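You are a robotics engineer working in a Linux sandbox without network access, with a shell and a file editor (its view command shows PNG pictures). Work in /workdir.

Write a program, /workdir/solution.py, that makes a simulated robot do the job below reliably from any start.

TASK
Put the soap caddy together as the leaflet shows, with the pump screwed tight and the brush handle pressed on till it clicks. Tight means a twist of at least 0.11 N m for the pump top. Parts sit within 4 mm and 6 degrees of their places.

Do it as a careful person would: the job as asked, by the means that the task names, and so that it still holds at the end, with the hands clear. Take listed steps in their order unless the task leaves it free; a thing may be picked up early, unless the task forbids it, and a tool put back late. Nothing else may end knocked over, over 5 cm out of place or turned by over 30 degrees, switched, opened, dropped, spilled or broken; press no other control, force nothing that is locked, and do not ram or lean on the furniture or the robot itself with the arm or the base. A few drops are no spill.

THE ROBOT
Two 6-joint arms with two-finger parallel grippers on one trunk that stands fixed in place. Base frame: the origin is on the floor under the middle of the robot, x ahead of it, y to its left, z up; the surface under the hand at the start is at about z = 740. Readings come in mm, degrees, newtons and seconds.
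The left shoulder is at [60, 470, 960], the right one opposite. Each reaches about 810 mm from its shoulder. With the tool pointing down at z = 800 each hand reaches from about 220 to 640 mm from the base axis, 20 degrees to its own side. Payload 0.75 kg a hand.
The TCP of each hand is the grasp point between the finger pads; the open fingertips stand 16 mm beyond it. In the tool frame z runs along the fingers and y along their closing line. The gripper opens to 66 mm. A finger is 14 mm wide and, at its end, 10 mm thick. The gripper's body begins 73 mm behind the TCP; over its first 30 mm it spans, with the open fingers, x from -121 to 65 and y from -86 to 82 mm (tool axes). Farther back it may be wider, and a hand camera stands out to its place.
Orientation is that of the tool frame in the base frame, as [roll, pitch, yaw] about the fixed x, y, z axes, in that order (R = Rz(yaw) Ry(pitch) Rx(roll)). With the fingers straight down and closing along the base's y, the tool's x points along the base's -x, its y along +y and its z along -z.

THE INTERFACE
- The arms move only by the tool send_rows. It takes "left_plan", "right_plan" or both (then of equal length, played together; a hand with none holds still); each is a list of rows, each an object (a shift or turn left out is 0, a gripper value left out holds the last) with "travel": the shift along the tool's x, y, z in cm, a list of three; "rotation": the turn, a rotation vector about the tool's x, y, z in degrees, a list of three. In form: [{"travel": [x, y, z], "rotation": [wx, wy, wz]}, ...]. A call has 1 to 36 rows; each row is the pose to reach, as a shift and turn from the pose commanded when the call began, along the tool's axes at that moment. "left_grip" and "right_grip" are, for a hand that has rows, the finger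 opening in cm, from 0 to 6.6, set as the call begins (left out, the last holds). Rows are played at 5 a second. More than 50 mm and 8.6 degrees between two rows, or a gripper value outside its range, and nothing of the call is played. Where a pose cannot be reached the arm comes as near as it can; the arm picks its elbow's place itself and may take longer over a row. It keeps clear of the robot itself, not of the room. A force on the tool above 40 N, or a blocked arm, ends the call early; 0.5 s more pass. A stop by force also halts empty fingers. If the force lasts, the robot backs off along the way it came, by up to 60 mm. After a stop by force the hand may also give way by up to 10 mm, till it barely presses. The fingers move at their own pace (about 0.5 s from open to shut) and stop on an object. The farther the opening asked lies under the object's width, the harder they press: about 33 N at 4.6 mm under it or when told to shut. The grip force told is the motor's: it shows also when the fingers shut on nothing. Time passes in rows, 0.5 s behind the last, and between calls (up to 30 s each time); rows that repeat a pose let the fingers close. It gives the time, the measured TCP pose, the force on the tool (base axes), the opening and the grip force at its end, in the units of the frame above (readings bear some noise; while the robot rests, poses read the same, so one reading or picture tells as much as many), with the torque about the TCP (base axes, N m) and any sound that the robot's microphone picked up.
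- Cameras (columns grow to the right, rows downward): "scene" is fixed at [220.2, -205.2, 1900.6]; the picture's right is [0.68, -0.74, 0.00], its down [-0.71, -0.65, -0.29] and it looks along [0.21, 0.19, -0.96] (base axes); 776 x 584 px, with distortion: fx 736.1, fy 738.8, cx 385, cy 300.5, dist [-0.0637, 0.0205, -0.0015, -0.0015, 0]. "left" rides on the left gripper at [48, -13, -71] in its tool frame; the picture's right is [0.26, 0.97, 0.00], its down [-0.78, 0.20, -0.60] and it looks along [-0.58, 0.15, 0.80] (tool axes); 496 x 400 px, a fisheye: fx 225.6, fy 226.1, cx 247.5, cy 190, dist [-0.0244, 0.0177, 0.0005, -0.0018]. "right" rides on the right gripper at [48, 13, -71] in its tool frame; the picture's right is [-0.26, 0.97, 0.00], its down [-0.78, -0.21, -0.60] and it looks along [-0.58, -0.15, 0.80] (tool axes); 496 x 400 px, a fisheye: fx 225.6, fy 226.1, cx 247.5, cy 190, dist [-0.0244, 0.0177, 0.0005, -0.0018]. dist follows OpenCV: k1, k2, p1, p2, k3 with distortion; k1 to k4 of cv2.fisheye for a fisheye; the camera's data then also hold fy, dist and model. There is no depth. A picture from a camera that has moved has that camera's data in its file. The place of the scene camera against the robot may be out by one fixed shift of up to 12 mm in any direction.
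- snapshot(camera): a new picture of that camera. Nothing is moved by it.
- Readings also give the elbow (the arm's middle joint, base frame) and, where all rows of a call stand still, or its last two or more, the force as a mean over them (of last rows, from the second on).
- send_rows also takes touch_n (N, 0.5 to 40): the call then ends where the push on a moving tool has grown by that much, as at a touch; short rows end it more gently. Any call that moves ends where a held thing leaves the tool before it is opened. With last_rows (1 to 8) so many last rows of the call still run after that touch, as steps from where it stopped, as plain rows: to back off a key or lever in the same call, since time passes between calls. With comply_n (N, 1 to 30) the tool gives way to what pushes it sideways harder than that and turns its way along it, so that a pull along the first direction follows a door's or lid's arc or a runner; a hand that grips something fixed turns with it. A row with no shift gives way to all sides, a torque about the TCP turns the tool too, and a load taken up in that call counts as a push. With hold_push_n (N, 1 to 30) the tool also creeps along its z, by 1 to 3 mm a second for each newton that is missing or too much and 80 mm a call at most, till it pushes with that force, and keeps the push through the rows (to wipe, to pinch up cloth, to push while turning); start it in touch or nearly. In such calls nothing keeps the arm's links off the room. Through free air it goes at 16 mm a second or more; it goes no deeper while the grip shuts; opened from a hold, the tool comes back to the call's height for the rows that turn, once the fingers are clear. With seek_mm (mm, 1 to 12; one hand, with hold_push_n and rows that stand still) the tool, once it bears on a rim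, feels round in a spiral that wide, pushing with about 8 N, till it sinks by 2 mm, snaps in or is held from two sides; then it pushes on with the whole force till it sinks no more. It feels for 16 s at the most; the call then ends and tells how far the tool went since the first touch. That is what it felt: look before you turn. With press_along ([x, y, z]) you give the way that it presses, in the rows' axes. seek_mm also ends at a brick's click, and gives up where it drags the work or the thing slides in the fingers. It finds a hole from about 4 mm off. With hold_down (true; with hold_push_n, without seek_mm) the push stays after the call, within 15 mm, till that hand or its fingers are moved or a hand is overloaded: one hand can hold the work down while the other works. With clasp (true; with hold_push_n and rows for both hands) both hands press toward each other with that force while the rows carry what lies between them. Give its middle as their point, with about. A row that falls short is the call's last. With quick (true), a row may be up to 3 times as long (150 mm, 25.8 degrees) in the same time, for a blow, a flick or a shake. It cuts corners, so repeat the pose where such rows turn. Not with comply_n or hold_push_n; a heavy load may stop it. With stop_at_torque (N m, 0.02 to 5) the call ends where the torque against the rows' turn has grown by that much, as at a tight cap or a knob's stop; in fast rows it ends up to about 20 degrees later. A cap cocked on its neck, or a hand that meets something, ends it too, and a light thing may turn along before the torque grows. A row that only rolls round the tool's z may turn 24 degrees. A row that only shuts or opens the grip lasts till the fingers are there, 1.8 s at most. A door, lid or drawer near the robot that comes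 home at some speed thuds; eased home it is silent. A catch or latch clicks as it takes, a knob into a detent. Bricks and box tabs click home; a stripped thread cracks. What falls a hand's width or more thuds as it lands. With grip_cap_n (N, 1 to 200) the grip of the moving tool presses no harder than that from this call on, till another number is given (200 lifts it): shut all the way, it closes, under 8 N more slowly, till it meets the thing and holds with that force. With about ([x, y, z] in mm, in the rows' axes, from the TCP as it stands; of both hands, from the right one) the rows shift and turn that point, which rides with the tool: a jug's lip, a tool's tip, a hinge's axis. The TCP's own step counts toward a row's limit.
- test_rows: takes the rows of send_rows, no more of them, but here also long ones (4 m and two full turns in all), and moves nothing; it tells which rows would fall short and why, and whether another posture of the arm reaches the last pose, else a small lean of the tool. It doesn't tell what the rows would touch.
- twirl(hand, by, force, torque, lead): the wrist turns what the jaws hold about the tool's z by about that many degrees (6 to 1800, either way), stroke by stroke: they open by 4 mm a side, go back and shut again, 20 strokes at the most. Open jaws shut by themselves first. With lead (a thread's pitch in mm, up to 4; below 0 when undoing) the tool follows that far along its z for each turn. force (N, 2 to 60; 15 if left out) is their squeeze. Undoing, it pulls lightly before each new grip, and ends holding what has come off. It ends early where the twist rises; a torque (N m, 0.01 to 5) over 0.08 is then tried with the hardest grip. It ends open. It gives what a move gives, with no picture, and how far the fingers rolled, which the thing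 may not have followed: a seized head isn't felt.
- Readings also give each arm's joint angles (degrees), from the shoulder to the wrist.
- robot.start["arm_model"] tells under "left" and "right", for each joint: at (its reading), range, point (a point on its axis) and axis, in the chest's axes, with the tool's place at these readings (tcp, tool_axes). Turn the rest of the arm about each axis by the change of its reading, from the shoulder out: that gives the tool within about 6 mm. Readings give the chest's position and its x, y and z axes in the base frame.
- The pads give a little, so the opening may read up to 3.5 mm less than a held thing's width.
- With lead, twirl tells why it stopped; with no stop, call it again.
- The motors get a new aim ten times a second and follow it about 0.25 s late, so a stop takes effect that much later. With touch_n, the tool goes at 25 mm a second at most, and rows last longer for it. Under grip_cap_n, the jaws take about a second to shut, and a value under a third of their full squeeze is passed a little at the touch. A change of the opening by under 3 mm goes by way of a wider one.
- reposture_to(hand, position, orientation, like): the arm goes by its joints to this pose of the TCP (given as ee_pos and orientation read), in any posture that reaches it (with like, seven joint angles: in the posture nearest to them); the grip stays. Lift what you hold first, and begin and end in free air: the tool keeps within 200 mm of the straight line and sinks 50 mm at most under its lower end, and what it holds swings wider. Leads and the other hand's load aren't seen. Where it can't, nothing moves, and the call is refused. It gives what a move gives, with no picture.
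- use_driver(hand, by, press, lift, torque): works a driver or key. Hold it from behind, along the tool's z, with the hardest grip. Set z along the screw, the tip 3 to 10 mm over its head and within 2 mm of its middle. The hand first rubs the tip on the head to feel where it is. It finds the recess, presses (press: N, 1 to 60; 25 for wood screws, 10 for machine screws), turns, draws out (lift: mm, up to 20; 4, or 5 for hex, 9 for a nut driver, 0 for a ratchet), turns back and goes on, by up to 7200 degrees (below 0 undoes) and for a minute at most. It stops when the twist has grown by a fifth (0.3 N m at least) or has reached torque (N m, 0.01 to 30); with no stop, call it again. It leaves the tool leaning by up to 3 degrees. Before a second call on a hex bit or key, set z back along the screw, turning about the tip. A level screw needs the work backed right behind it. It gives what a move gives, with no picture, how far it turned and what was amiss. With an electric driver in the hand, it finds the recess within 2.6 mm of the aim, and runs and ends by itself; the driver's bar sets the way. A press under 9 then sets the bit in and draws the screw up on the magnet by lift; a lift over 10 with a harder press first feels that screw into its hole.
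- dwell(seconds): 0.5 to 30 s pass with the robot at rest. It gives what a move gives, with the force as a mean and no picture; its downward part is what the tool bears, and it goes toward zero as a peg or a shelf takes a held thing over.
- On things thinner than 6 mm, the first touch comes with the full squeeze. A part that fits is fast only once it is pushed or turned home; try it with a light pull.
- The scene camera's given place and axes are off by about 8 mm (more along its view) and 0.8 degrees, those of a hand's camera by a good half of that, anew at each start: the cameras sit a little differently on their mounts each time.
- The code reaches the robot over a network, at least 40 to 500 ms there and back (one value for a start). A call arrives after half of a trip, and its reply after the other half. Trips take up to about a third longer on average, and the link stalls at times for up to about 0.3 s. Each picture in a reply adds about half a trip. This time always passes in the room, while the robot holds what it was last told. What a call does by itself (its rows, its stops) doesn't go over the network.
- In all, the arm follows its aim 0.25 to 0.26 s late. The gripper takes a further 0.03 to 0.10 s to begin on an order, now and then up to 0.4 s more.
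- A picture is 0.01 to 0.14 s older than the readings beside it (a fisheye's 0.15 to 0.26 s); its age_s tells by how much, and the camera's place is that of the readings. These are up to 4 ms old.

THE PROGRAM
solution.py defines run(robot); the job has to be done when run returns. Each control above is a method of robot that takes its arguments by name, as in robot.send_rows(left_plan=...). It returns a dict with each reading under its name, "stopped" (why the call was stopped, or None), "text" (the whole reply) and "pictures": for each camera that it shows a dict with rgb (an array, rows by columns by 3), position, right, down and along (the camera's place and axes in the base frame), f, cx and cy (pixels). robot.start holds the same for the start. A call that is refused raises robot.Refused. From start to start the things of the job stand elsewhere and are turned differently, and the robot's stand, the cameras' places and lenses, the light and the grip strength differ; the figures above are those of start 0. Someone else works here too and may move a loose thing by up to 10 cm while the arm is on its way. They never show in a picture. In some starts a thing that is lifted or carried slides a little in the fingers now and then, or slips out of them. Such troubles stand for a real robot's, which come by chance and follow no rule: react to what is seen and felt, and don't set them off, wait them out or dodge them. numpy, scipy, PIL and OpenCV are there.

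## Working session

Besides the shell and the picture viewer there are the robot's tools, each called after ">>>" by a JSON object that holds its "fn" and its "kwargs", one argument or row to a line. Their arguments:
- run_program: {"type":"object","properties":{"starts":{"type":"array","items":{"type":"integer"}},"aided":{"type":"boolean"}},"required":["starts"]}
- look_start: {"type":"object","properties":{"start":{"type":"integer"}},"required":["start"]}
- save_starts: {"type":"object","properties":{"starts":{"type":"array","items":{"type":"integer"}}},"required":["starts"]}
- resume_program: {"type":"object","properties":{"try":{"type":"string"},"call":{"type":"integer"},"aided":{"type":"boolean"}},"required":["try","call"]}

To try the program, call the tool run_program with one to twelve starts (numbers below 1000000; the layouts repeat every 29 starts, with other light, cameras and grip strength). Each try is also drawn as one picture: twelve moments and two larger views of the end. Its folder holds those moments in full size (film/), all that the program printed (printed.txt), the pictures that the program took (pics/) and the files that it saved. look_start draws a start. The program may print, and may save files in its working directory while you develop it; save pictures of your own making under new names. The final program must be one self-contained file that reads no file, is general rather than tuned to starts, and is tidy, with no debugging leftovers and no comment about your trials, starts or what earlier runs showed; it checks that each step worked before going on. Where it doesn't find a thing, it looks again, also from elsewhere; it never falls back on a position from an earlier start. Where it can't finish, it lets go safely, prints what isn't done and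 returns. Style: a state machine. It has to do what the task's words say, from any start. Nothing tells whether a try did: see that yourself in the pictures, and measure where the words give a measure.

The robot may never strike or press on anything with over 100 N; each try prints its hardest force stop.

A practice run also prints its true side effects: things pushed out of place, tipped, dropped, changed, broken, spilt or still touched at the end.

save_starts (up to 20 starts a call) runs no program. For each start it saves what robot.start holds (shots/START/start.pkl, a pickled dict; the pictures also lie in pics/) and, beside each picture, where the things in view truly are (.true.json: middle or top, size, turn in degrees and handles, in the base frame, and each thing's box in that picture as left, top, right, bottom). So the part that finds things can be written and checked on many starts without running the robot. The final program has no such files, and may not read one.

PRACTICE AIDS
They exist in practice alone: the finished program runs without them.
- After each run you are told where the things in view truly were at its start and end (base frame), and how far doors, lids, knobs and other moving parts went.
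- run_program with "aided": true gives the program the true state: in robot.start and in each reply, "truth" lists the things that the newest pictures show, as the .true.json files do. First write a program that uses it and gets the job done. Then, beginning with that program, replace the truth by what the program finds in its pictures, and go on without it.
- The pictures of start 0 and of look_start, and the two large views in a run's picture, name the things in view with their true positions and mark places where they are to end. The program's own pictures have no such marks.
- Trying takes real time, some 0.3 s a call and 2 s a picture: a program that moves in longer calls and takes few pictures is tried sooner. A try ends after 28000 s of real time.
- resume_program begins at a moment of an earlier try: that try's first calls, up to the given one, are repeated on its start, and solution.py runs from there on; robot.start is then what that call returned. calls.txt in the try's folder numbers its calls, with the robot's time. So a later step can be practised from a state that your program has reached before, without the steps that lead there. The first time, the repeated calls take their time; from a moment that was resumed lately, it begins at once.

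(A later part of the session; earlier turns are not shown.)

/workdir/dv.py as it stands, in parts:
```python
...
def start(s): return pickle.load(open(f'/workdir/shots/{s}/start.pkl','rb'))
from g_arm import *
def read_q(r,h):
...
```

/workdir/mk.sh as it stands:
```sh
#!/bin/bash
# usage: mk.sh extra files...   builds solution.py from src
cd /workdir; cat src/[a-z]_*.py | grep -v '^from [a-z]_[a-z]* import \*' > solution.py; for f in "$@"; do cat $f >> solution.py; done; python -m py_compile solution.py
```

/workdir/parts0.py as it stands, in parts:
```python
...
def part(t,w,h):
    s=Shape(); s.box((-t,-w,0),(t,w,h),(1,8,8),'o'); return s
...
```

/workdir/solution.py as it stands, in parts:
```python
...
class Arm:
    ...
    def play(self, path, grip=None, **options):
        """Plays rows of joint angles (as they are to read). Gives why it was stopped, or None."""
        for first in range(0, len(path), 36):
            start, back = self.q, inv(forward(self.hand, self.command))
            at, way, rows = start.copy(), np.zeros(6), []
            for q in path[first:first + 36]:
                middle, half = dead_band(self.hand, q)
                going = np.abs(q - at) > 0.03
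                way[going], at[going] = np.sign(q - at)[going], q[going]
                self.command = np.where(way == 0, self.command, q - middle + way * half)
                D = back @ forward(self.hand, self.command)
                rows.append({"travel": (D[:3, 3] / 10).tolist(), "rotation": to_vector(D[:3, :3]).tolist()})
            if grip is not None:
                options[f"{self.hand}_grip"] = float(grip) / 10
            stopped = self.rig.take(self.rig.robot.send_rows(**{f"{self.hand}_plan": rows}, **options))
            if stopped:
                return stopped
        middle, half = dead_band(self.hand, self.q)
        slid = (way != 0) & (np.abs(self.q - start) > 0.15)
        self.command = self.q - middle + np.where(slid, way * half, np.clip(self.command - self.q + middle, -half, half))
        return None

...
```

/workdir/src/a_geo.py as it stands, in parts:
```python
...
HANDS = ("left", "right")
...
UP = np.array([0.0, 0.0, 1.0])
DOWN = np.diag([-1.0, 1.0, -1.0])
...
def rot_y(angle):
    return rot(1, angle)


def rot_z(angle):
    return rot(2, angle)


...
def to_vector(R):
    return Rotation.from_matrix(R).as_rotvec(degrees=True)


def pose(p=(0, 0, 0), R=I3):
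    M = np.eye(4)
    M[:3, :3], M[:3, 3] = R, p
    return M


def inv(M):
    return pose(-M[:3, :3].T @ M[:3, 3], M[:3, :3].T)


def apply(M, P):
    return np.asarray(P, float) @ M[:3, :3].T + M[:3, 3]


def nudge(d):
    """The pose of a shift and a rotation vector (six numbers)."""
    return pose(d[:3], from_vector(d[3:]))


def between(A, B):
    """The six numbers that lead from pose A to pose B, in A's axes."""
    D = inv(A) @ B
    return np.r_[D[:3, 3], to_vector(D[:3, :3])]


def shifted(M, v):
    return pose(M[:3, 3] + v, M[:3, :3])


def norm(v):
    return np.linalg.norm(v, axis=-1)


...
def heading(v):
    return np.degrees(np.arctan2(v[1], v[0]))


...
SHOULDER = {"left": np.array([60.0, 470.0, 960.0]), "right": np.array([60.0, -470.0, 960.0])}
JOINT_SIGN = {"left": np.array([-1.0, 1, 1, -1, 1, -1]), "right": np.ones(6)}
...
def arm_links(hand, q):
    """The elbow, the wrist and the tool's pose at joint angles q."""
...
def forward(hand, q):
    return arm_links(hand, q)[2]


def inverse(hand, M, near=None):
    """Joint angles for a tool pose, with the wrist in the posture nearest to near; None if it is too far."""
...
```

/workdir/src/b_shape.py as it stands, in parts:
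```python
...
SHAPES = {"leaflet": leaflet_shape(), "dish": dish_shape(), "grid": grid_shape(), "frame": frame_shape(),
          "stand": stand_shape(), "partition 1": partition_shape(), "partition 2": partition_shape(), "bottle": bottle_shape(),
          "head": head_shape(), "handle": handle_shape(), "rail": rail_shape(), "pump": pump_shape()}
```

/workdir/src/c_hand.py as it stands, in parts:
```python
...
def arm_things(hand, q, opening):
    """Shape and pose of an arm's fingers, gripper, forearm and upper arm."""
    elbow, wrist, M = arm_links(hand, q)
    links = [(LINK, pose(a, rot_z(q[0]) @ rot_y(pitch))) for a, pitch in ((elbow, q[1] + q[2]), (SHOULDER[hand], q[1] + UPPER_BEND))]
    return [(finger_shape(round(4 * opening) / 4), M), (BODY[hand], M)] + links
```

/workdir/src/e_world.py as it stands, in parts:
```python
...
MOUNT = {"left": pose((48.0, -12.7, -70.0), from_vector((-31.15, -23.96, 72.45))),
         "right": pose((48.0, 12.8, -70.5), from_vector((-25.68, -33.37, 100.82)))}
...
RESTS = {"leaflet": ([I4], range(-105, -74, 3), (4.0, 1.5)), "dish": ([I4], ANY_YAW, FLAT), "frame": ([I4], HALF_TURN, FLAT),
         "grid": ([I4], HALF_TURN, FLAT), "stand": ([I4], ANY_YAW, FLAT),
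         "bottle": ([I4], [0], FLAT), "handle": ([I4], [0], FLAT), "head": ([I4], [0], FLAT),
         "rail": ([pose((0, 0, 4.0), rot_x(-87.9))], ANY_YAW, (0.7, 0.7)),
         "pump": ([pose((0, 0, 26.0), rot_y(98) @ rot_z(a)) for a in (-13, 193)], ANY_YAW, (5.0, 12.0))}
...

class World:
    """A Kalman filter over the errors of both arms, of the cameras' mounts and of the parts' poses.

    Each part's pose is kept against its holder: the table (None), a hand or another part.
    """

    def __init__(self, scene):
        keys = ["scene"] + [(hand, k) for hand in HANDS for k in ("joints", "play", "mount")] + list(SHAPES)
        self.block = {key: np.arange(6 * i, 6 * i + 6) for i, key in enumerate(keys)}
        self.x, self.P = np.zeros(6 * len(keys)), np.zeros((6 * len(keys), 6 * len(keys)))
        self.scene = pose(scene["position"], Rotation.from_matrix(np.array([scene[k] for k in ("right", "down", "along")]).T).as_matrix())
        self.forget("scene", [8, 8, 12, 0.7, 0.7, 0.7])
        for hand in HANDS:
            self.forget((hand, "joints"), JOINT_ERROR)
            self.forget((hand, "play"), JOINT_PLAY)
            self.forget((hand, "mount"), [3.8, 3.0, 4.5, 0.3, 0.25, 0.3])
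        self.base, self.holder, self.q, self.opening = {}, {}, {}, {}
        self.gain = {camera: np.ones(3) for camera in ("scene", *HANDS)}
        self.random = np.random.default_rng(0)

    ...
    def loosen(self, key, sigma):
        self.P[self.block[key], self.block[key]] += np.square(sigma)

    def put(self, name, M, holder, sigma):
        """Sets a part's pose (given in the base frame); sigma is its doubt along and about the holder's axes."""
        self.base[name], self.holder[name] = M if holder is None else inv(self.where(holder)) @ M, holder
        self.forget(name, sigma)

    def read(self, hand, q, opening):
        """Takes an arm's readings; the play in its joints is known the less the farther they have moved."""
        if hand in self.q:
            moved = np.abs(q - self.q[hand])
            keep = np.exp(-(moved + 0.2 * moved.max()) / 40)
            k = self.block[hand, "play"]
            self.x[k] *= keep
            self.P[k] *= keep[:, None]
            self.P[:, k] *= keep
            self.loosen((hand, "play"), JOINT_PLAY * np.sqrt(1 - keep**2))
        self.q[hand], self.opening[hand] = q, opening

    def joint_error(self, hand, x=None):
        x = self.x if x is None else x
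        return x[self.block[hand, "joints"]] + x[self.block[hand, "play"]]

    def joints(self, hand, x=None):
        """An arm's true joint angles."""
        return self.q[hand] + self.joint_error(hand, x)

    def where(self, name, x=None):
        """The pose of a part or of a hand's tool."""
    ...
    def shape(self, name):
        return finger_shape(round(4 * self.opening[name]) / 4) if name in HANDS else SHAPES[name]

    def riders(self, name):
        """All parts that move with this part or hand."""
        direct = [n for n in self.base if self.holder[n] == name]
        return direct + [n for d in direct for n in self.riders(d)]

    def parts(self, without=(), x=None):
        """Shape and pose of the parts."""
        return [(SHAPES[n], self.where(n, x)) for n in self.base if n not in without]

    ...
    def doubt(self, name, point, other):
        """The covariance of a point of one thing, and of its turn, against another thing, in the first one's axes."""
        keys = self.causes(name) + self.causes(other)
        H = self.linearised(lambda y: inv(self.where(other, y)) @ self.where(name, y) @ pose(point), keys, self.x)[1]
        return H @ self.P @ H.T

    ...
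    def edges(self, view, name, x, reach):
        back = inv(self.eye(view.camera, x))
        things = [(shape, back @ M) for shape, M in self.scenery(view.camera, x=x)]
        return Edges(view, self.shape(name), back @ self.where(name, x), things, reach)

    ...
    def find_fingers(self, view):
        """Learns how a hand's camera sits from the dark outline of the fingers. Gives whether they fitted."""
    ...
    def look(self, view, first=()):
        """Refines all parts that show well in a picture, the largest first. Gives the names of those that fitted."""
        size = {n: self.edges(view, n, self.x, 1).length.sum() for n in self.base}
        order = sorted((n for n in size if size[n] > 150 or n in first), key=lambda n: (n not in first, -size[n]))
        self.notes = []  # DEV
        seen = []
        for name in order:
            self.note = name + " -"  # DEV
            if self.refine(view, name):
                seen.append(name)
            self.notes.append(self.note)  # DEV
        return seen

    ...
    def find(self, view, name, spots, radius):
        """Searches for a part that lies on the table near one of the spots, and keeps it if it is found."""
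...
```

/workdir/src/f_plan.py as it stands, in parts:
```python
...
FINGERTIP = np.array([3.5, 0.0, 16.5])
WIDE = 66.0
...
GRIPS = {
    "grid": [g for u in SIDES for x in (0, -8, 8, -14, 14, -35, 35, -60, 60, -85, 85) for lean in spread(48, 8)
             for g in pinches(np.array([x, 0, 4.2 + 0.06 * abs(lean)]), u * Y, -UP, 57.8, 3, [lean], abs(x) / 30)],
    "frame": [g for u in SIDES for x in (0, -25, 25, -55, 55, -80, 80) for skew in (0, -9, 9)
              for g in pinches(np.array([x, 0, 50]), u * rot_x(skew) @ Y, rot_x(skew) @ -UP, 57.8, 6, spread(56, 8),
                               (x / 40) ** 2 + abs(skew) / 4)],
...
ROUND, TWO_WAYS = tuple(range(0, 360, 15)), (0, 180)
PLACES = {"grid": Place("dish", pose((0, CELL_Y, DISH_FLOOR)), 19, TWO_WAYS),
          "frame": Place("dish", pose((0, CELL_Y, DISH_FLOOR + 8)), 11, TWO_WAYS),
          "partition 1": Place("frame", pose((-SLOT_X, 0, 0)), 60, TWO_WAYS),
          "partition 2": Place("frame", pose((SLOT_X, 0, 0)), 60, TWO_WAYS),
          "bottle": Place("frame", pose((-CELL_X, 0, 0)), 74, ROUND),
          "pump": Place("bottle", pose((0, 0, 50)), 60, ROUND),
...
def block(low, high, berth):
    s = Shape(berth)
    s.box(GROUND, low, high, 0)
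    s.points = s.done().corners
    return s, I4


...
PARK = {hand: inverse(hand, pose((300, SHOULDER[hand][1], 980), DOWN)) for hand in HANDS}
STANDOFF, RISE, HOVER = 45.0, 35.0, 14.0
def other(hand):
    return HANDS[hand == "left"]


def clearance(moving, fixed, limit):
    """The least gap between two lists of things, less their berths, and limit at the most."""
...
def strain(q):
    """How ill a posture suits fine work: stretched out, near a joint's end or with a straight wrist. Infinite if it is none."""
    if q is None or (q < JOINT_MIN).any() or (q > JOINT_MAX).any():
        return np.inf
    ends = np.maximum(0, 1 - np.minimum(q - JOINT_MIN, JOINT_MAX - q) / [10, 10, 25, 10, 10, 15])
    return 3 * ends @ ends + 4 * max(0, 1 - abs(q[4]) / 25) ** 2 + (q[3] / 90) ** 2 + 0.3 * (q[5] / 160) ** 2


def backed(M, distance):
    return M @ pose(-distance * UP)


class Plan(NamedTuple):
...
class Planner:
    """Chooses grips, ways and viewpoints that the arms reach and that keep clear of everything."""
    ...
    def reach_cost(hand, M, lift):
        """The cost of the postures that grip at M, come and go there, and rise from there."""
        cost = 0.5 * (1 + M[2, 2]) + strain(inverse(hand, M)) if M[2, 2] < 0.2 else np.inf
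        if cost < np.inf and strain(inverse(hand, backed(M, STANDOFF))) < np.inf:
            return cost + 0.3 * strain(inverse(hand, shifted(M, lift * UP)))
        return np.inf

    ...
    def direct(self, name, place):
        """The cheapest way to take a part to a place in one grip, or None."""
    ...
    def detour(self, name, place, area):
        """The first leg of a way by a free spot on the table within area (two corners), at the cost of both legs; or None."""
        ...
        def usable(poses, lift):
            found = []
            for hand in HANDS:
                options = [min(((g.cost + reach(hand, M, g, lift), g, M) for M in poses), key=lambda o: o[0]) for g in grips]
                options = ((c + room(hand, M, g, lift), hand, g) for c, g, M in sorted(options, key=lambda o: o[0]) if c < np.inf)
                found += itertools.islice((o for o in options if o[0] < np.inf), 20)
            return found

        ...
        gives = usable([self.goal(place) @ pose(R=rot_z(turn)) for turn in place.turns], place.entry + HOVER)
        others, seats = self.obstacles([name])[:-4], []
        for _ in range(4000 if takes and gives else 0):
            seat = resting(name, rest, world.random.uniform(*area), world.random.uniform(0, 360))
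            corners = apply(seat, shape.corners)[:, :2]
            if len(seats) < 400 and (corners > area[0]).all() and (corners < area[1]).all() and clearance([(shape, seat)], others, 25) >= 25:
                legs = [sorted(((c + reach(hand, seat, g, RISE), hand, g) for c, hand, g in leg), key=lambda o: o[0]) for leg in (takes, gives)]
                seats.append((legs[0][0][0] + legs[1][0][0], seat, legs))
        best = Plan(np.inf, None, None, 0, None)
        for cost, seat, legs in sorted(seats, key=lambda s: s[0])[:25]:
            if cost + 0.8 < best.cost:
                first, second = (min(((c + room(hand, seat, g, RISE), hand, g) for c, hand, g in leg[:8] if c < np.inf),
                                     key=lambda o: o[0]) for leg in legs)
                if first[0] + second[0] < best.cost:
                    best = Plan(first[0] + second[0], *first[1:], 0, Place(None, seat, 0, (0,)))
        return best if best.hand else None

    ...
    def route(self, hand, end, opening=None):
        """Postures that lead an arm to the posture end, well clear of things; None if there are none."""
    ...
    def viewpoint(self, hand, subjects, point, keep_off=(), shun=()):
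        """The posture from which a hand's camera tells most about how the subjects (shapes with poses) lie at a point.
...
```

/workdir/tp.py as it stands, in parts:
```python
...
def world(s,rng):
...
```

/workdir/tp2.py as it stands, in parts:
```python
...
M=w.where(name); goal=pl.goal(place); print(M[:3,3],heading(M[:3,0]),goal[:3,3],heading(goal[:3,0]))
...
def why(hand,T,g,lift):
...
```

```bash
cd /workdir && python - <<'E'
p='/workdir/src/f_plan.py'; s=open(p).read()
s=s.replace("        best = Plan(np.inf, None, None, 0, None)\n","        self.note = takes, gives, seats  # DEV\n        best = Plan(np.inf, None, None, 0, None)\n")
open(p,'w').write(s)
s=open('/workdir/tp2.py').read()
s=s[:s.index("for hand in HANDS:")]+'''
c=np.vstack([apply(M,sh.corners)[:,:2] for sh,M in world(s,np.random.default_rng(s)).parts(['leaflet'])]); area=c.min(0),c.max(0); print(area)
p=pl.detour(name,place,area); T,G,S=pl.note; print(len(T),len(G),len(S),np.sort([s[0] for s in S])[:30:4])
for L in (T,G): print([(h[0],round(float(c),1),g.tool[:3,3].round().tolist(),g.tool[:3,2].round(1).tolist()) for c,h,g in L[::5]])
for hand in HANDS:
    for g in GRIPS[name]:
        a=pl.reach_cost(hand,M@g.tool,35)
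        if a<np.inf: out.append((a+g.cost,hand,g))
for c,hand,g in sorted(out,key=lambda o:o[0])[:int(sys.argv[3])]:
    T=M@g.tool; print(f'{c:.1f}',hand,g.tool[:3,3].round(),T[:3,2].round(2),f'x{T[2,0]:.2f}',why(hand,T,g,35))
'''
open('/workdir/tp3.py','w').write(s)
E
for s in 6 20; do python tp3.py $s grid 6; done; python tp3.py 14 rail 0;  python tp3.py 21 rail 0
```

```text
[605.  95. 740.] 29.999999999999996 [398.1  93.  748. ] -90.0
(array([ 346.21, -227.79]), array([758.79, 417.82]))
0 38 0 []
[]
[('l', 1.2, [-4.0, 0.0, 18.0], [0.0, 0.0, -1.0]), ('l', 1.2, [2.0, 0.0, 19.0], [0.1, 0.0, -1.0]), ('l', 1.4, [-12.0, 0.0, 18.0], [0.0, 0.0, -1.0]), ('l', 1.5, [-2.0, 0.0, 19.0], [0.4, 0.0, -0.9]), ('r', 1.6, [4.0, 0.0, 19.0], [-0.5, 0.0, -0.8]), ('r', 1.9, [2.0, 0.0, 19.0], [0.6, 0.0, -0.8]), ('r', 2.9, [-10.0, 0.0, 19.0], [-0.5, 0.0, -0.8]), ('r', 3.8, [-2.0, 0.0, 19.0], [0.4, 0.0, -0.9])]
4.5 right [-93.   0.  19.] [ 0.64  0.37 -0.67] x-0.74 {('dish', 1): -14.2}
4.6 right [-97.   0.  14.] [ 0.64  0.37 -0.67] x0.74 {('dish', 1): -19.6, ('table', 1): -17.2}
5.3 right [-96.   0.  15.] [ 0.56  0.32 -0.77] x0.64 {('dish', 1): -13.6}
5.7 right [-91.   0.  19.] [ 0.56  0.32 -0.77] x-0.64 {('dish', 1): -7.9}
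[607.  46. 740.] -105.00000000000001 [408.1  29.  748. ] -90.0
(array([ 359.76, -273.9 ]), array([690.  , 449.85]))
0 40 0 []
[]
[('l', 1.2, [-4.0, 0.0, 18.0], [0.0, 0.0, -1.0]), ('l', 1.3, [-0.0, 0.0, 19.0], [0.3, 0.0, -1.0]), ('l', 1.1, [-5.0, 0.0, 18.0], [0.1, 0.0, -1.0]), ('l', 1.2, [7.0, 0.0, 17.0], [-0.3, 0.0, -1.0]), ('r', 1.3, [0.0, 0.0, 19.0], [-0.3, 0.0, -1.0]), ('r', 2.0, [-8.0, 0.0, 19.0], [0.3, 0.0, -1.0]), ('r', 1.6, [-6.0, 0.0, 19.0], [-0.4, 0.0, -0.9]), ('r', 1.5, [-1.0, 0.0, 17.0], [-0.3, 0.0, -1.0])]
5.0 right [93.  0. 19.] [ 0.19  0.72 -0.67] x-0.74 {('handle', 1): -11.0, ('partition 1', 1): -10.3, ('partition 2', 1): -12.4}
5.1 right [97.  0. 14.] [ 0.19  0.72 -0.67] x0.74 {('handle', 0): -4.3, ('head', 1): -9.9, ('pump', 1): -5.7, ('handle', 1): -20.8, ('partition 1', 1): -6.5, ('partition 2', 1): -12.4, ('table', 1): -17.2}
5.4 right [96.  0. 15.] [ 0.17  0.62 -0.77] x0.64 {('handle', 1): -8.5, ('partition 1', 1): -12.3, ('partition 2', 1): -6.1}
5.7 right [91.  0. 19.] [ 0.17  0.62 -0.77] x-0.64 {('handle', 1): -8.6, ('partition 1', 1): -12.3, ('partition 2', 1): 0.2}
[379.27 189.75 744.  ] -101.0 [411.2 -97.  748. ] -90.0
(array([ 289.2 , -405.37]), array([669.94, 282.82]))
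20 2 321 [inf inf inf inf inf inf inf inf]
[('l', 1.0, [4.0, -10.0, 135.0], [0.0, 1.0, -0.0]), ('l', 3.0, [24.0, -10.0, 133.0], [0.0, 1.0, 0.2]), ('l', 2.3, [-0.0, -11.0, 135.0], [0.3, 0.9, -0.0]), ('l', 2.6, [-36.0, -10.0, 137.0], [0.0, 1.0, -0.2])]
[('r', 2.4, [24.0, -10.0, 137.0], [0.0, 1.0, -0.2])]
[387.34 157.47 744.  ] -84.0 [459.2 -81.  748. ] -90.0
(array([ 352.24, -381.75]), array([773.43, 299.42]))
20 2 332 [inf inf inf inf inf inf inf inf]
[('l', 1.0, [4.0, -10.0, 135.0], [0.0, 1.0, -0.0]), ('l', 3.0, [24.0, -10.0, 133.0], [0.0, 1.0, 0.2]), ('l', 2.0, [-36.0, -10.0, 135.0], [0.0, 1.0, -0.0]), ('l', 4.0, [7.0, -8.0, 134.0], [-0.3, 0.9, 0.2])]
[('r', 2.3, [24.0, -10.0, 137.0], [0.0, 1.0, -0.2])]
```

```bash
cd /workdir && cat > src/g_arm.py <<'E'
from f_plan import *
# ---------------------------------------------------------------- moving and looking

STIFFNESS = np.array([3.0, 3.0, 3.0, 0.3, 0.6, 0.2])  # of the joints, N m a degree


class Trouble(Exception):
    """Something didn't go as planned."""


def tool_read(reading, hand):
    return pose(reading[f"{hand}_ee_pos"], Rotation.from_euler("xyz", reading[f"{hand}_orientation"], degrees=True).as_matrix())


def joints_read(reading, hand):
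    """An arm's joint angles; the tool's pose tells them more finely than their own reading."""
    q = np.array(reading[f"{hand}_joint angles"])[[0, 1, 3, 4, 5, 6]] * JOINT_SIGN[hand]
    fine = inverse(hand, tool_read(reading, hand), q)
    return fine if fine is not None and np.abs(fine - q).max() < 0.3 else q


def dead_band(hand, q):
    """The middle and the half width of the range in which each joint rests off its command."""
    elbow, wrist, M = arm_links(hand, q)
    out, fore = rot_z(q[0])[:, 0], rot_z(q[0]) @ rot_y(q[1] + q[2]) @ rot_z(q[3])
    upper, lower, tool = (elbow - SHOULDER[hand]) @ out / 300, (wrist - elbow) @ out / 300, M[:3, 2] @ out
    load, weight = 0.6 * upper + 0.4 * lower + 0.1 * tool, np.cross(UP, M[:3, 2])
    middle = np.array([0, 1.55 * load, 0.38 * (lower + 0.25 * tool), 0.6 * weight @ fore[:, 2], 0.23 * weight @ fore[:, 1], 0])
    return middle, np.array([0.15, 0.1 + 0.9 * abs(load), 0.4, 0.13, 0.18, 0.16])


def eased(points, hand, pace):
    """Rows along a path of joint angles: at most pace mm a row, starting and ending gently."""
    points = np.vstack([np.linspace(a, b, 2 + int(np.abs(b - a).max() / 3)) for a, b in zip(points, points[1:])])
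    poses = [forward(hand, q) for q in points]
    steps = [between(a, b) for a, b in zip(poses, poses[1:])]
    length = np.r_[0, np.cumsum([max(norm(d[:3]), 4.2 * norm(d[3:]), 3.5 * np.abs(b - a).max(), 1e-6)
                                 for d, a, b in zip(steps, points, points[1:])])]
    marks = [0.0]
    while marks[-1] < length[-1] - 0.01:
        left = length[-1] - marks[-1]
        marks.append(marks[-1] + min(pace, 6 + marks[-1], 1.0 + 0.5 * left, left))
    return [np.array([np.interp(m, length, c) for c in points.T]) for m in marks[1:] or marks]


class Rig:
    """Moves the arms to true poses, leading each joint by its friction, and feeds what is read and seen to the estimate."""

    def __init__(self, robot):
        self.robot, self.world = robot, World(robot.start["pictures"]["scene"])
        self.planner = Planner(self.world)
        self.take(robot.start)
        self.command = {hand: self.world.q[hand] - dead_band(hand, self.world.q[hand])[0] for hand in HANDS}
        self.lens = {hand: inv(camera_pose(robot.start["pictures"][hand])) @ tool_read(robot.start, hand) for hand in HANDS}

    def take(self, reading):
        self.reading = reading
        for hand in HANDS:
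            self.world.read(hand, joints_read(reading, hand), reading[f"{hand}_gripper_width"])

    def force(self, hand):
        return np.array(self.reading[f"{hand}_wrist_force"], float)

    def send(self, hand, commands, **options):
        """Plays rows of commanded joint angles."""
        for first in range(0, len(commands), 36):
            back = inv(forward(hand, self.command[hand]))
            steps = [back @ forward(hand, q) for q in commands[first:first + 36]]
            rows = [{"travel": (D[:3, 3] / 10).tolist(), "rotation": to_vector(D[:3, :3]).tolist()} for D in steps]
            self.take(self.robot.send_rows(**{f"{hand}_plan": rows}, **options))
            self.command[hand] = commands[first:first + 36][-1]
            if self.reading["stopped"]:
                self.command[hand] = self.world.q[hand] - dead_band(hand, self.world.q[hand])[0]
                raise Trouble(f"the {hand} arm stopped: {self.reading['stopped']}")

    def play(self, hand, points, pace=30, touching=False, lead=1.0, **options):
        """Goes through postures (true joint angles). In free air, where each joint slid tells its command anew."""
        start = self.world.q[hand]
        middle, half = dead_band(hand, start)
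        slack = np.clip(self.command[hand] - start + middle, -half, half)
        at, way, commands = start.copy(), np.zeros(6), []
        for q in eased([start] + [p - self.world.joint_error(hand) for p in points], hand, pace):
            middle, half = dead_band(hand, q)
            going = np.abs(q - at) > 0.025
            way[going], at[going] = np.sign(q - at)[going], q[going]
            commands.append(at - middle + slack + lead * np.abs(way) * (way * half - slack))
        self.send(hand, commands, **options)
        if not touching:
            q = self.world.q[hand]
            middle, half = dead_band(hand, q)
            slid = (way != 0) & (np.abs(q - start) > 0.08)
            self.command[hand] = q - middle + np.where(slid, way * half, np.clip(self.command[hand] - q + middle, -half, half))

    def posture(self, hand, M):
        q = inverse(hand, M, self.world.joints(hand))
        if q is None:
            raise Trouble(f"the {hand} arm doesn't reach")
        return q

    def line(self, hand, M, pace=12, **options):
        """Moves the tool straight to a pose."""
        start = self.world.where(hand)
        d = between(start, M)
        self.play(hand, [self.posture(hand, start @ nudge(f * d)) for f in np.linspace(0, 1, 2 + int(norm(d[:3]) / 12))[1:]], pace, **options)

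    def settle(self, hand, M, point, within):
        """Brings the tool to a pose in small steps, till a point (in the tool's frame) is within so many mm sideways."""
        for _ in range(6):
            now = self.world.where(hand)
            miss = apply(M, point) - apply(now, point)
            if norm(miss * [1, 1, 0.3]) < within and norm(between(now, M)[3:]) < 0.2 + 0.3 * within:
                return
            self.line(hand, M, lead=0.85)

    def travel(self, hand, q, opening=None):
        """Takes an arm to a posture by a clear way; the other arm makes room if it has to."""
        way = self.planner.route(hand, q, opening)
        if way is None and np.abs(self.world.joints(other(hand)) - PARK[other(hand)]).max() > 5 and not self.world.riders(other(hand)):
            self.travel(other(hand), PARK[other(hand)])
            way = self.planner.route(hand, q, opening)
        if way is None:
            raise Trouble(f"the {hand} arm has no clear way")
        self.play(hand, way, **({} if opening is None else {f"{hand}_grip": opening / 10}))

    def fingers(self, hand, opening, **options):
        self.send(hand, [self.command[hand]], **{f"{hand}_grip": float(opening) / 10}, **options)
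        return self.world.opening[hand]

    def view(self, camera):
        cam = self.robot.snapshot(camera=camera)["pictures"][camera]
        if camera in HANDS:
            q = inverse(camera, camera_pose(cam) @ self.lens[camera], self.world.q[camera])
            if q is not None and np.abs(q - self.world.q[camera]).max() < 0.5:
                self.world.q[camera] = q
        return self.world.view(camera, cam)

    def look(self, camera, *first):
        """Takes a picture and refines the estimate with it. Gives the parts that were seen."""
        return self.world.look(self.view(camera), first)
E
python - <<'E'
p='/workdir/src/e_world.py'; s=open(p).read()
s=s.replace('''        self.scene = pose(scene["position"], Rotation.from_matrix(np.array([scene[k] for k in ("right", "down", "along")]).T).as_matrix())
''','''        self.scene = camera_pose(scene)
''').replace('''class World:''','''def camera_pose(cam):
    return pose(cam["position"], Rotation.from_matrix(np.column_stack([cam[k] for k in ("right", "down", "along")])).as_matrix())


class World:''')
s=s.replace("size = {n: self.edges(view, n, self.x, 1).length.sum() for n in self.base}","size = {n: self.edges(view, n, self.x, 1).length.sum() for n in self.base if n != \"leaflet\"}")
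open(p,'w').write(s)
E
cat > src/h_job.py <<'E'
from g_arm import *
# ---------------------------------------------------------------- the job

TABLE_SPOTS = [np.array([x, y]) for x in (330, 510, 690) for y in (-340, -170, 0, 170, 340)]
LEAFLET_SPOTS = [np.array([x, y]) for x in (700, 840) for y in (-80, 180)]


class Job:
    """The state machine. Each state is a method that gives the next state, or None at the end."""

    def __init__(self, robot):
        self.rig = Rig(robot)
        self.world, self.planner = self.rig.world, self.rig.planner
        self.todo = list(PLACES)
        self.name = self.plan = self.area = None

    def run(self, state):
        while state:
            state = state()

    # -- helpers

    @property
    def hand(self):
        return self.plan.hand

    def grip_pose(self):
        """Where the tool is to grip the part."""
        return self.world.where(self.name) @ self.plan.grip.tool

    def goal(self):
        """Where the part is to end, turned as near as may be to how it is held."""
        goal = self.planner.goal(self.plan.place)
        if self.plan.place.turns == ROUND:
            return goal @ pose(R=rot_z(heading(goal[:3, :3].T @ self.world.where(self.name)[:3, 0])))
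        return goal

    def over_seat(self, height, goal=None):
        """The tool's pose that holds the part so high over its seat."""
        return shifted(self.goal() if goal is None else goal, height * UP) @ inv(self.world.where(self.name)) @ self.world.where(self.hand)

    def miss(self):
        """How the part lies against its seat: shift and turn."""
        return between(self.goal(), self.world.where(self.name))

    def sense(self, *cameras):
        seen = set()
        for camera in cameras or (self.hand, other(self.hand)):
            seen.update(self.rig.look(camera, self.plan.place.holder, self.name))
        return self.name in seen

    # -- states

    def survey(self):
        rig, world = self.rig, self.world
        for hand in HANDS:
            rig.play(hand, [PARK[hand]], **{f"{hand}_grip": WIDE / 10})
        view = rig.view("scene")
        for name in RESTS:
            if not (world.find(view, name, LEAFLET_SPOTS, 140) if name == "leaflet" else world.find(view, name, TABLE_SPOTS, 95)):
                print("not found", name)  # DEV
        corners = np.vstack([apply(M, shape.corners)[:, :2] for shape, M in world.parts(["leaflet"])])
        self.area = corners.min(0), corners.max(0)
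        return self.calibrate

    def calibrate(self):
        """Shows each hand's camera the table from a few sides, which tells how its arm's readings are off."""
        rig, world = self.rig, self.world
        for hand, side in zip(HANDS, (1, -1)):
            for i, (x, y, z, yaw, lean) in enumerate(((400, 190, 960, -35, 0), (420, 90, 930, 25, -20), (400, 170, 920, -90, 15))):
                M = pose((x, side * y, z), rot_z(side * yaw) @ rot_y(lean) @ DOWN)
                rig.travel(hand, inverse(hand, M))
                view = rig.view(hand)
                if i == 0:
                    world.find_fingers(view)
                world.look(view)
            rig.travel(hand, PARK[hand])
        return self.choose

    def choose(self):
        """Plans the next move of a part."""
        if not self.todo:
            return self.finish
        world, planner = self.world, self.planner
        self.name = name = self.todo[0]
        covering = [n for n in self.todo if n in RESTS and n != name and name in RESTS
                    and clearance([(SHAPES[name], shifted(world.where(name), 10 * UP))], [(SHAPES[n], world.where(n))], 3) < 3]
        self.plan = None
        if covering:
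            self.name = name = covering[0]
        else:
            self.plan = planner.direct(name, PLACES[name])
        if name.startswith("partition") and "partition 1" in self.todo:
            world.swap("partition 1", "partition 2")
            swapped = planner.direct(name, PLACES[name])
            if swapped and (not self.plan or swapped.cost < self.plan.cost):
                self.plan = swapped
            else:
                world.swap("partition 1", "partition 2")
        if name in RESTS and (not self.plan or self.plan.cost > 7):
            detour = planner.detour(name, PLACES[name], self.area)
            if detour and (not self.plan or detour.cost < self.plan.cost + 3):
                self.plan = detour
        if not self.plan:
            raise Trouble(f"no hand reaches the {name}")
        return self.watch

    def watch(self):
        """The free hand takes a place from which it sees the part go in."""
        plan, rig, world = self.plan, self.rig, self.world
        place, watcher = plan.place, other(self.hand)
        goal = self.planner.goal(place) @ pose(R=rot_z(plan.turn))
        poses = [shifted(M, h * UP) for M in (goal @ plan.grip.tool,) for h in (0, place.entry + HOVER)]
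        poses += [backed(self.grip_pose(), d) for d in (0, STANDOFF)] + [backed(poses[0], STANDOFF)]
        keep_off = [t for M in poses for t in arm_things(self.hand, inverse(self.hand, M), plan.grip.opening)[:3]]
        q = None
        if place.holder:
            subjects = [(SHAPES[self.name], shifted(goal, (place.entry + 4) * UP)), (SHAPES[place.holder], world.where(place.holder))]
            q = self.planner.viewpoint(watcher, subjects, goal[:3, 3] + place.entry * UP, keep_off)
        rig.travel(watcher, PARK[watcher] if q is None else q, WIDE)
        if q is not None:
            rig.look(watcher, place.holder)
        return self.approach

    def approach(self):
        rig, world, name = self.rig, self.world, self.name
        rig.travel(self.hand, inverse(self.hand, backed(self.grip_pose(), STANDOFF)), WIDE)
        world.loosen(name, [1.5, 1.5, 0.3, 0.3, 0.3, 1])
        if name not in rig.look(self.hand, name):
            raise Trouble(f"the {name} isn't where it was")
        rig.line(self.hand, backed(self.grip_pose(), 22), **{f"{self.hand}_grip": self.plan.grip.opening / 10})
        rig.look(self.hand, name)
        return self.grip

    def grip(self):
        rig, world, name, grip = self.rig, self.world, self.name, self.plan.grip
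        rig.settle(self.hand, backed(self.grip_pose(), 16), FINGERTIP, 1.0)
        rig.line(self.hand, self.grip_pose(), 6)
        rig.settle(self.hand, self.grip_pose(), FINGERTIP, 0.8)
        width = rig.fingers(self.hand, 0)
        print("  width", width, "of", grip.width, between(self.grip_pose(), world.where(self.hand)), rig.reading[self.hand + "_grip_force"])  # DEV
        if not max(0.8, grip.width - 5) < width < grip.width + 3:
            raise Trouble(f"the fingers missed the {name}")
        world.put(name, world.where(name) @ pose(R=rot_z(-self.plan.turn)), self.hand, [1, 1.5, 1, 1.5, 1.5, 1.5])
        return self.lift

    def lift(self):
        rig = self.rig
        rig.line(self.hand, shifted(self.world.where(self.hand), RISE * UP), 8)
        rig.look(self.hand, self.name)
        return self.carry

    def carry(self):
        place = self.plan.place
        self.rig.travel(self.hand, inverse(self.hand, self.over_seat(place.entry + HOVER, self.planner.goal(place))))
        self.world.loosen(self.name, [1, 0.3, 1, 0.5, 1.5, 0.5])
        return self.insert

    def insert(self):
        """Lines the part up over its guides and lowers it; where it catches, it is lifted and lined up anew."""
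        rig, world, entry = self.rig, self.world, self.plan.place.entry
        self.sense()
        print("  arrived", self.miss())  # DEV
        for attempt in range(6):
            foot = (inv(world.where(self.hand)) @ world.where(self.name))[:3, 3]
            rig.line(self.hand, self.over_seat(entry + 6), 6)
            if self.plan.place.holder:
                rig.settle(self.hand, self.over_seat(entry + 5), foot, 0.8)
                self.sense()
                print("  hover", self.miss(), np.sqrt(np.diag(world.doubt(self.name, (0, 0, 0), self.plan.place.holder))))  # DEV
                rig.settle(self.hand, self.over_seat(entry + 3.5), foot, 0.35)
                print("  settled", self.miss())  # DEV
                rig.line(self.hand, self.over_seat(entry - 7), 3, touching=True)
                print("  entered", self.miss())  # DEV
                if self.miss()[2] > entry - 3:
                    continue
            rig.line(self.hand, self.over_seat(-4), 6, touching=True)
            print("  down", self.miss())  # DEV
            world.loosen(self.name, [0.5, 0.3, 0.5, 0.5, 1, 0.5])
            self.sense()
            print("  seen", self.miss())  # DEV
            if self.miss()[2] < 3:
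                return self.release
        raise Trouble(f"the {self.name} doesn't go in")

    def release(self):
        rig, world, name = self.rig, self.world, self.name
        rig.play(self.hand, [world.joints(self.hand)], touching=True)
        rig.fingers(self.hand, self.plan.grip.opening)
        world.put(name, world.where(name), self.plan.place.holder, [1, 1, 0.7, 1, 1, 1])
        rig.line(self.hand, backed(world.where(self.hand), STANDOFF), 8)
        return self.check

    def check(self):
        self.sense()
        print("  placed", self.name, self.miss())  # DEV
        if self.plan.place.holder:
            self.todo.remove(self.name)
        return self.choose

    def finish(self):
        for hand in HANDS:
            self.rig.travel(hand, PARK[hand])


def run(robot):
    job = Job(robot)
    job.run(job.survey)
E
python - <<'E'
p='/workdir/src/e_world.py'; s=open(p).read()
s=s.replace('''    def read(self, hand, q, opening):''','''    def swap(self, a, b):
        """Exchanges the names of two like parts."""
        order = np.arange(len(self.x))
        order[self.block[a]], order[self.block[b]] = self.block[b], self.block[a]
        self.x, self.P = self.x[order], self.P[np.ix_(order, order)]
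        for table in (self.base, self.holder):
            table[a], table[b] = table[b], table[a]

    def read(self, hand, q, opening):''')
open(p,'w').write(s)
E
cat > devlib.py <<'E'

# ======== development harness
import pickle as _pickle, time as _time, os as _os, io as _io, json as _json, traceback as _tb
np.set_printoptions(precision=1,suppress=True,linewidth=200)
_NAME={'bamboo grid':'grid','brush handle':'handle','brush head':'head','caddy frame':'frame','cloth rail':'rail','drip dish':'dish','parts stand':'stand','pump top':'pump','soap bottle':'bottle','bamboo partition':'partition'}
class _P(_pickle.Pickler):
    def persistent_id(s,o):
        if isinstance(o,type) and globals().get(o.__name__) is o and o.__name__!='Rotation': return o.__name__
        if isinstance(o,Recorder): return '_robot'
class _U(_pickle.Unpickler):
    def persistent_load(s,n): return globals().get(n)
def _dump(o): f=_io.BytesIO(); _P(f).dump(o); return f.getvalue()
def _undump(b): return _U(_io.BytesIO(b)).load()
def _light(r):
    r=dict(r); r['pictures']={c:{k:v for k,v in p.items() if k!='rgb'} for c,p in r.get('pictures',{}).items()}; return r
class Recorder:
    def __init__(s,robot):
        s._r=robot; s.start=robot.start; s.Refused=robot.Refused; s.log=[]; s.n=0; s.truth={}
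    def __getattr__(s,name):
        f=getattr(s._r,name)
        def g(**k):
            s.n+=1
            try: r=f(**k)
            except s.Refused as e:
                s.log.append(dict(n=s.n,name=name,k=k,r=None,err=str(e))); raise
            s.log.append(dict(n=s.n,name=name,k=k,r=_light(r)))
            if name=='snapshot': s.rgb=r['pictures'][k['camera']]['rgb']
            return r
        return g
def _hook(job):
    look=World.look; W=job.world
    def l(self,view,first=()):
        before=_dump(self); t=_time.time(); seen=look(self,view,first); e=_robot.log[-1]
        e.update(before=before,after=_dump(self),first=first,notes=self.notes)
        _say(f'   look {_robot.n} {view.camera} {_time.time()-t:.1f}s '+' '.join(n.replace('partition ','p') for n in self.notes)); return seen
    World.look=l
def _say(*a):
    with open('trace.txt','a') as f: __builtins_print(*a,file=f)
import builtins as _b
__builtins_print=_b.print
def print(*a):
    _say(*a)
    if not str(a[0]).startswith(' '): __builtins_print(*a)
def run(robot):
    global _robot
    _robot=Recorder(robot); cfg=_json.load(open('/workdir/dev.json')); t0=_time.time(); _os.makedirs('ck',exist_ok=True)
    if cfg.get('resume'):
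        job,state,_robot.n=_undump(open(cfg['resume'],'rb').read()); state=cfg.get('state') or state; job.rig.take(robot.start)
    else: job,state=Job(_robot),'survey'
    if cfg.get('skip'): job.todo=[n for n in job.todo if n not in cfg['skip']]
    _hook(job)
    def wrap(name):
        f=getattr(Job,name)
        def g(self):
            self.rig.reading=_light(self.rig.reading); self.planner.note=self.world.last=None
            open(f'ck/{_robot.n:03d}_{name}.pkl','wb').write(_dump((self,name,_robot.n)))
            _say(f'{_robot.n} {name} {self.name} t={self.rig.reading["time_s"]:.0f} real={_time.time()-t0:.0f}'+(f' {self.plan.hand} cost {self.plan.cost:.1f} z {self.plan.grip.tool[:3,2]} at {self.plan.grip.tool[:3,3]} to {self.plan.place.holder}' if name=='watch' else ''))
            if [name,self.todo[0] if self.todo else None]==cfg.get('until'): return None
            return f(self)
        setattr(Job,name,g)
    for n in STATES: wrap(n)
    try: job.run(globals()[state](job) if state.startswith('exp') else getattr(job,state))
    except Exception: __builtins_print(_tb.format_exc()[-900:]); _say(_tb.format_exc())
    finally: _pickle.dump(dict(start=_light(robot.start),log=_robot.log),open('log.pkl','wb')); __builtins_print('calls',_robot.n,'real',round(_time.time()-t0))
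STATES=[n for n,f in vars(Job).items() if callable(f) and f.__code__.co_argcount==1 and f.__code__.co_firstlineno>=Job.survey.__code__.co_firstlineno]
E
sed -i 's/from g_arm import/from h_job import/' dv.py; echo '{"until":["choose","pump"]}' > dev.json; ./mk.sh devlib.py; python - <<'E'
import sys; sys.path.insert(0,'/workdir')
from dv import *
D=load('007_start1')
for h in HANDS:
    print(between(MOUNT[h],inv(tool_read(D['start'],h))@camera_pose(D['start']['pictures'][h])))
last=D['start']
for e in D['log'][:40]:
    if e['name']=='send_rows': last=e['r']
    elif e['k']['camera']=='left': print(between(MOUNT['left'],inv(tool_read(last,'left'))@camera_pose(e['r']['pictures']['left'])))
for h,side in zip(HANDS,(1,-1)):
    for x, y, z, yaw, lean in ((400, 190, 960, -35, 0), (420, 90, 930, 25, -20), (400, 170, 920, -90, 15)):
        q=inverse(h,pose((x, side * y, z), rot_z(side * yaw) @ rot_y(lean) @ DOWN)); print(q,strain(q))
E
```

```text
[ 0.43  0.05  0.36 -0.13  0.12 -0.04]
[-1.    0.05  0.21 -0.12  0.11  0.03]
[ 0.14  0.56  0.56 -0.1  -0.11 -0.08]
[ 0.23  0.35  0.59 -0.18 -0.1  -0.06]
[ 0.05  0.59  0.59 -0.16 -0.09 -0.06]
[ 0.57  0.24  0.06 -0.15  0.04 -0.01]
[ 0.1   0.35  0.69 -0.45  0.12 -0.18]
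[ 0.64  0.26  0.54 -0.18  0.01 -0.08]
[ 1.12 -0.11  0.09 -0.09  0.09 -0.03]
[ 0.75  0.21  0.31 -0.13  0.11 -0.03]
[ 0.87  0.07  0.07 -0.07  0.15 -0.07]
[ 0.11 -0.36  0.36 -0.02  0.13  0.01]
[-0.26  0.47  0.45 -0.16  0.05 -0.12]
[-39.47  17.76  85.31   0.    76.93  -4.47] 0.00023440895033259075
[-53.9   32.79  69.19  20.34  74.96 -83.71] 0.13316582486420833
[-45.97  29.53  75.69  10.39  85.75  42.26] 0.03426446769370133
[39.47 17.76 85.31  0.   76.93  4.47] 0.00023440895033259075
[ 53.9   32.79  69.19 -20.34  74.96  83.71] 0.13316582486420833
[ 45.97  29.53  75.69 -10.39  85.75 -42.26] 0.03426446769370133
```

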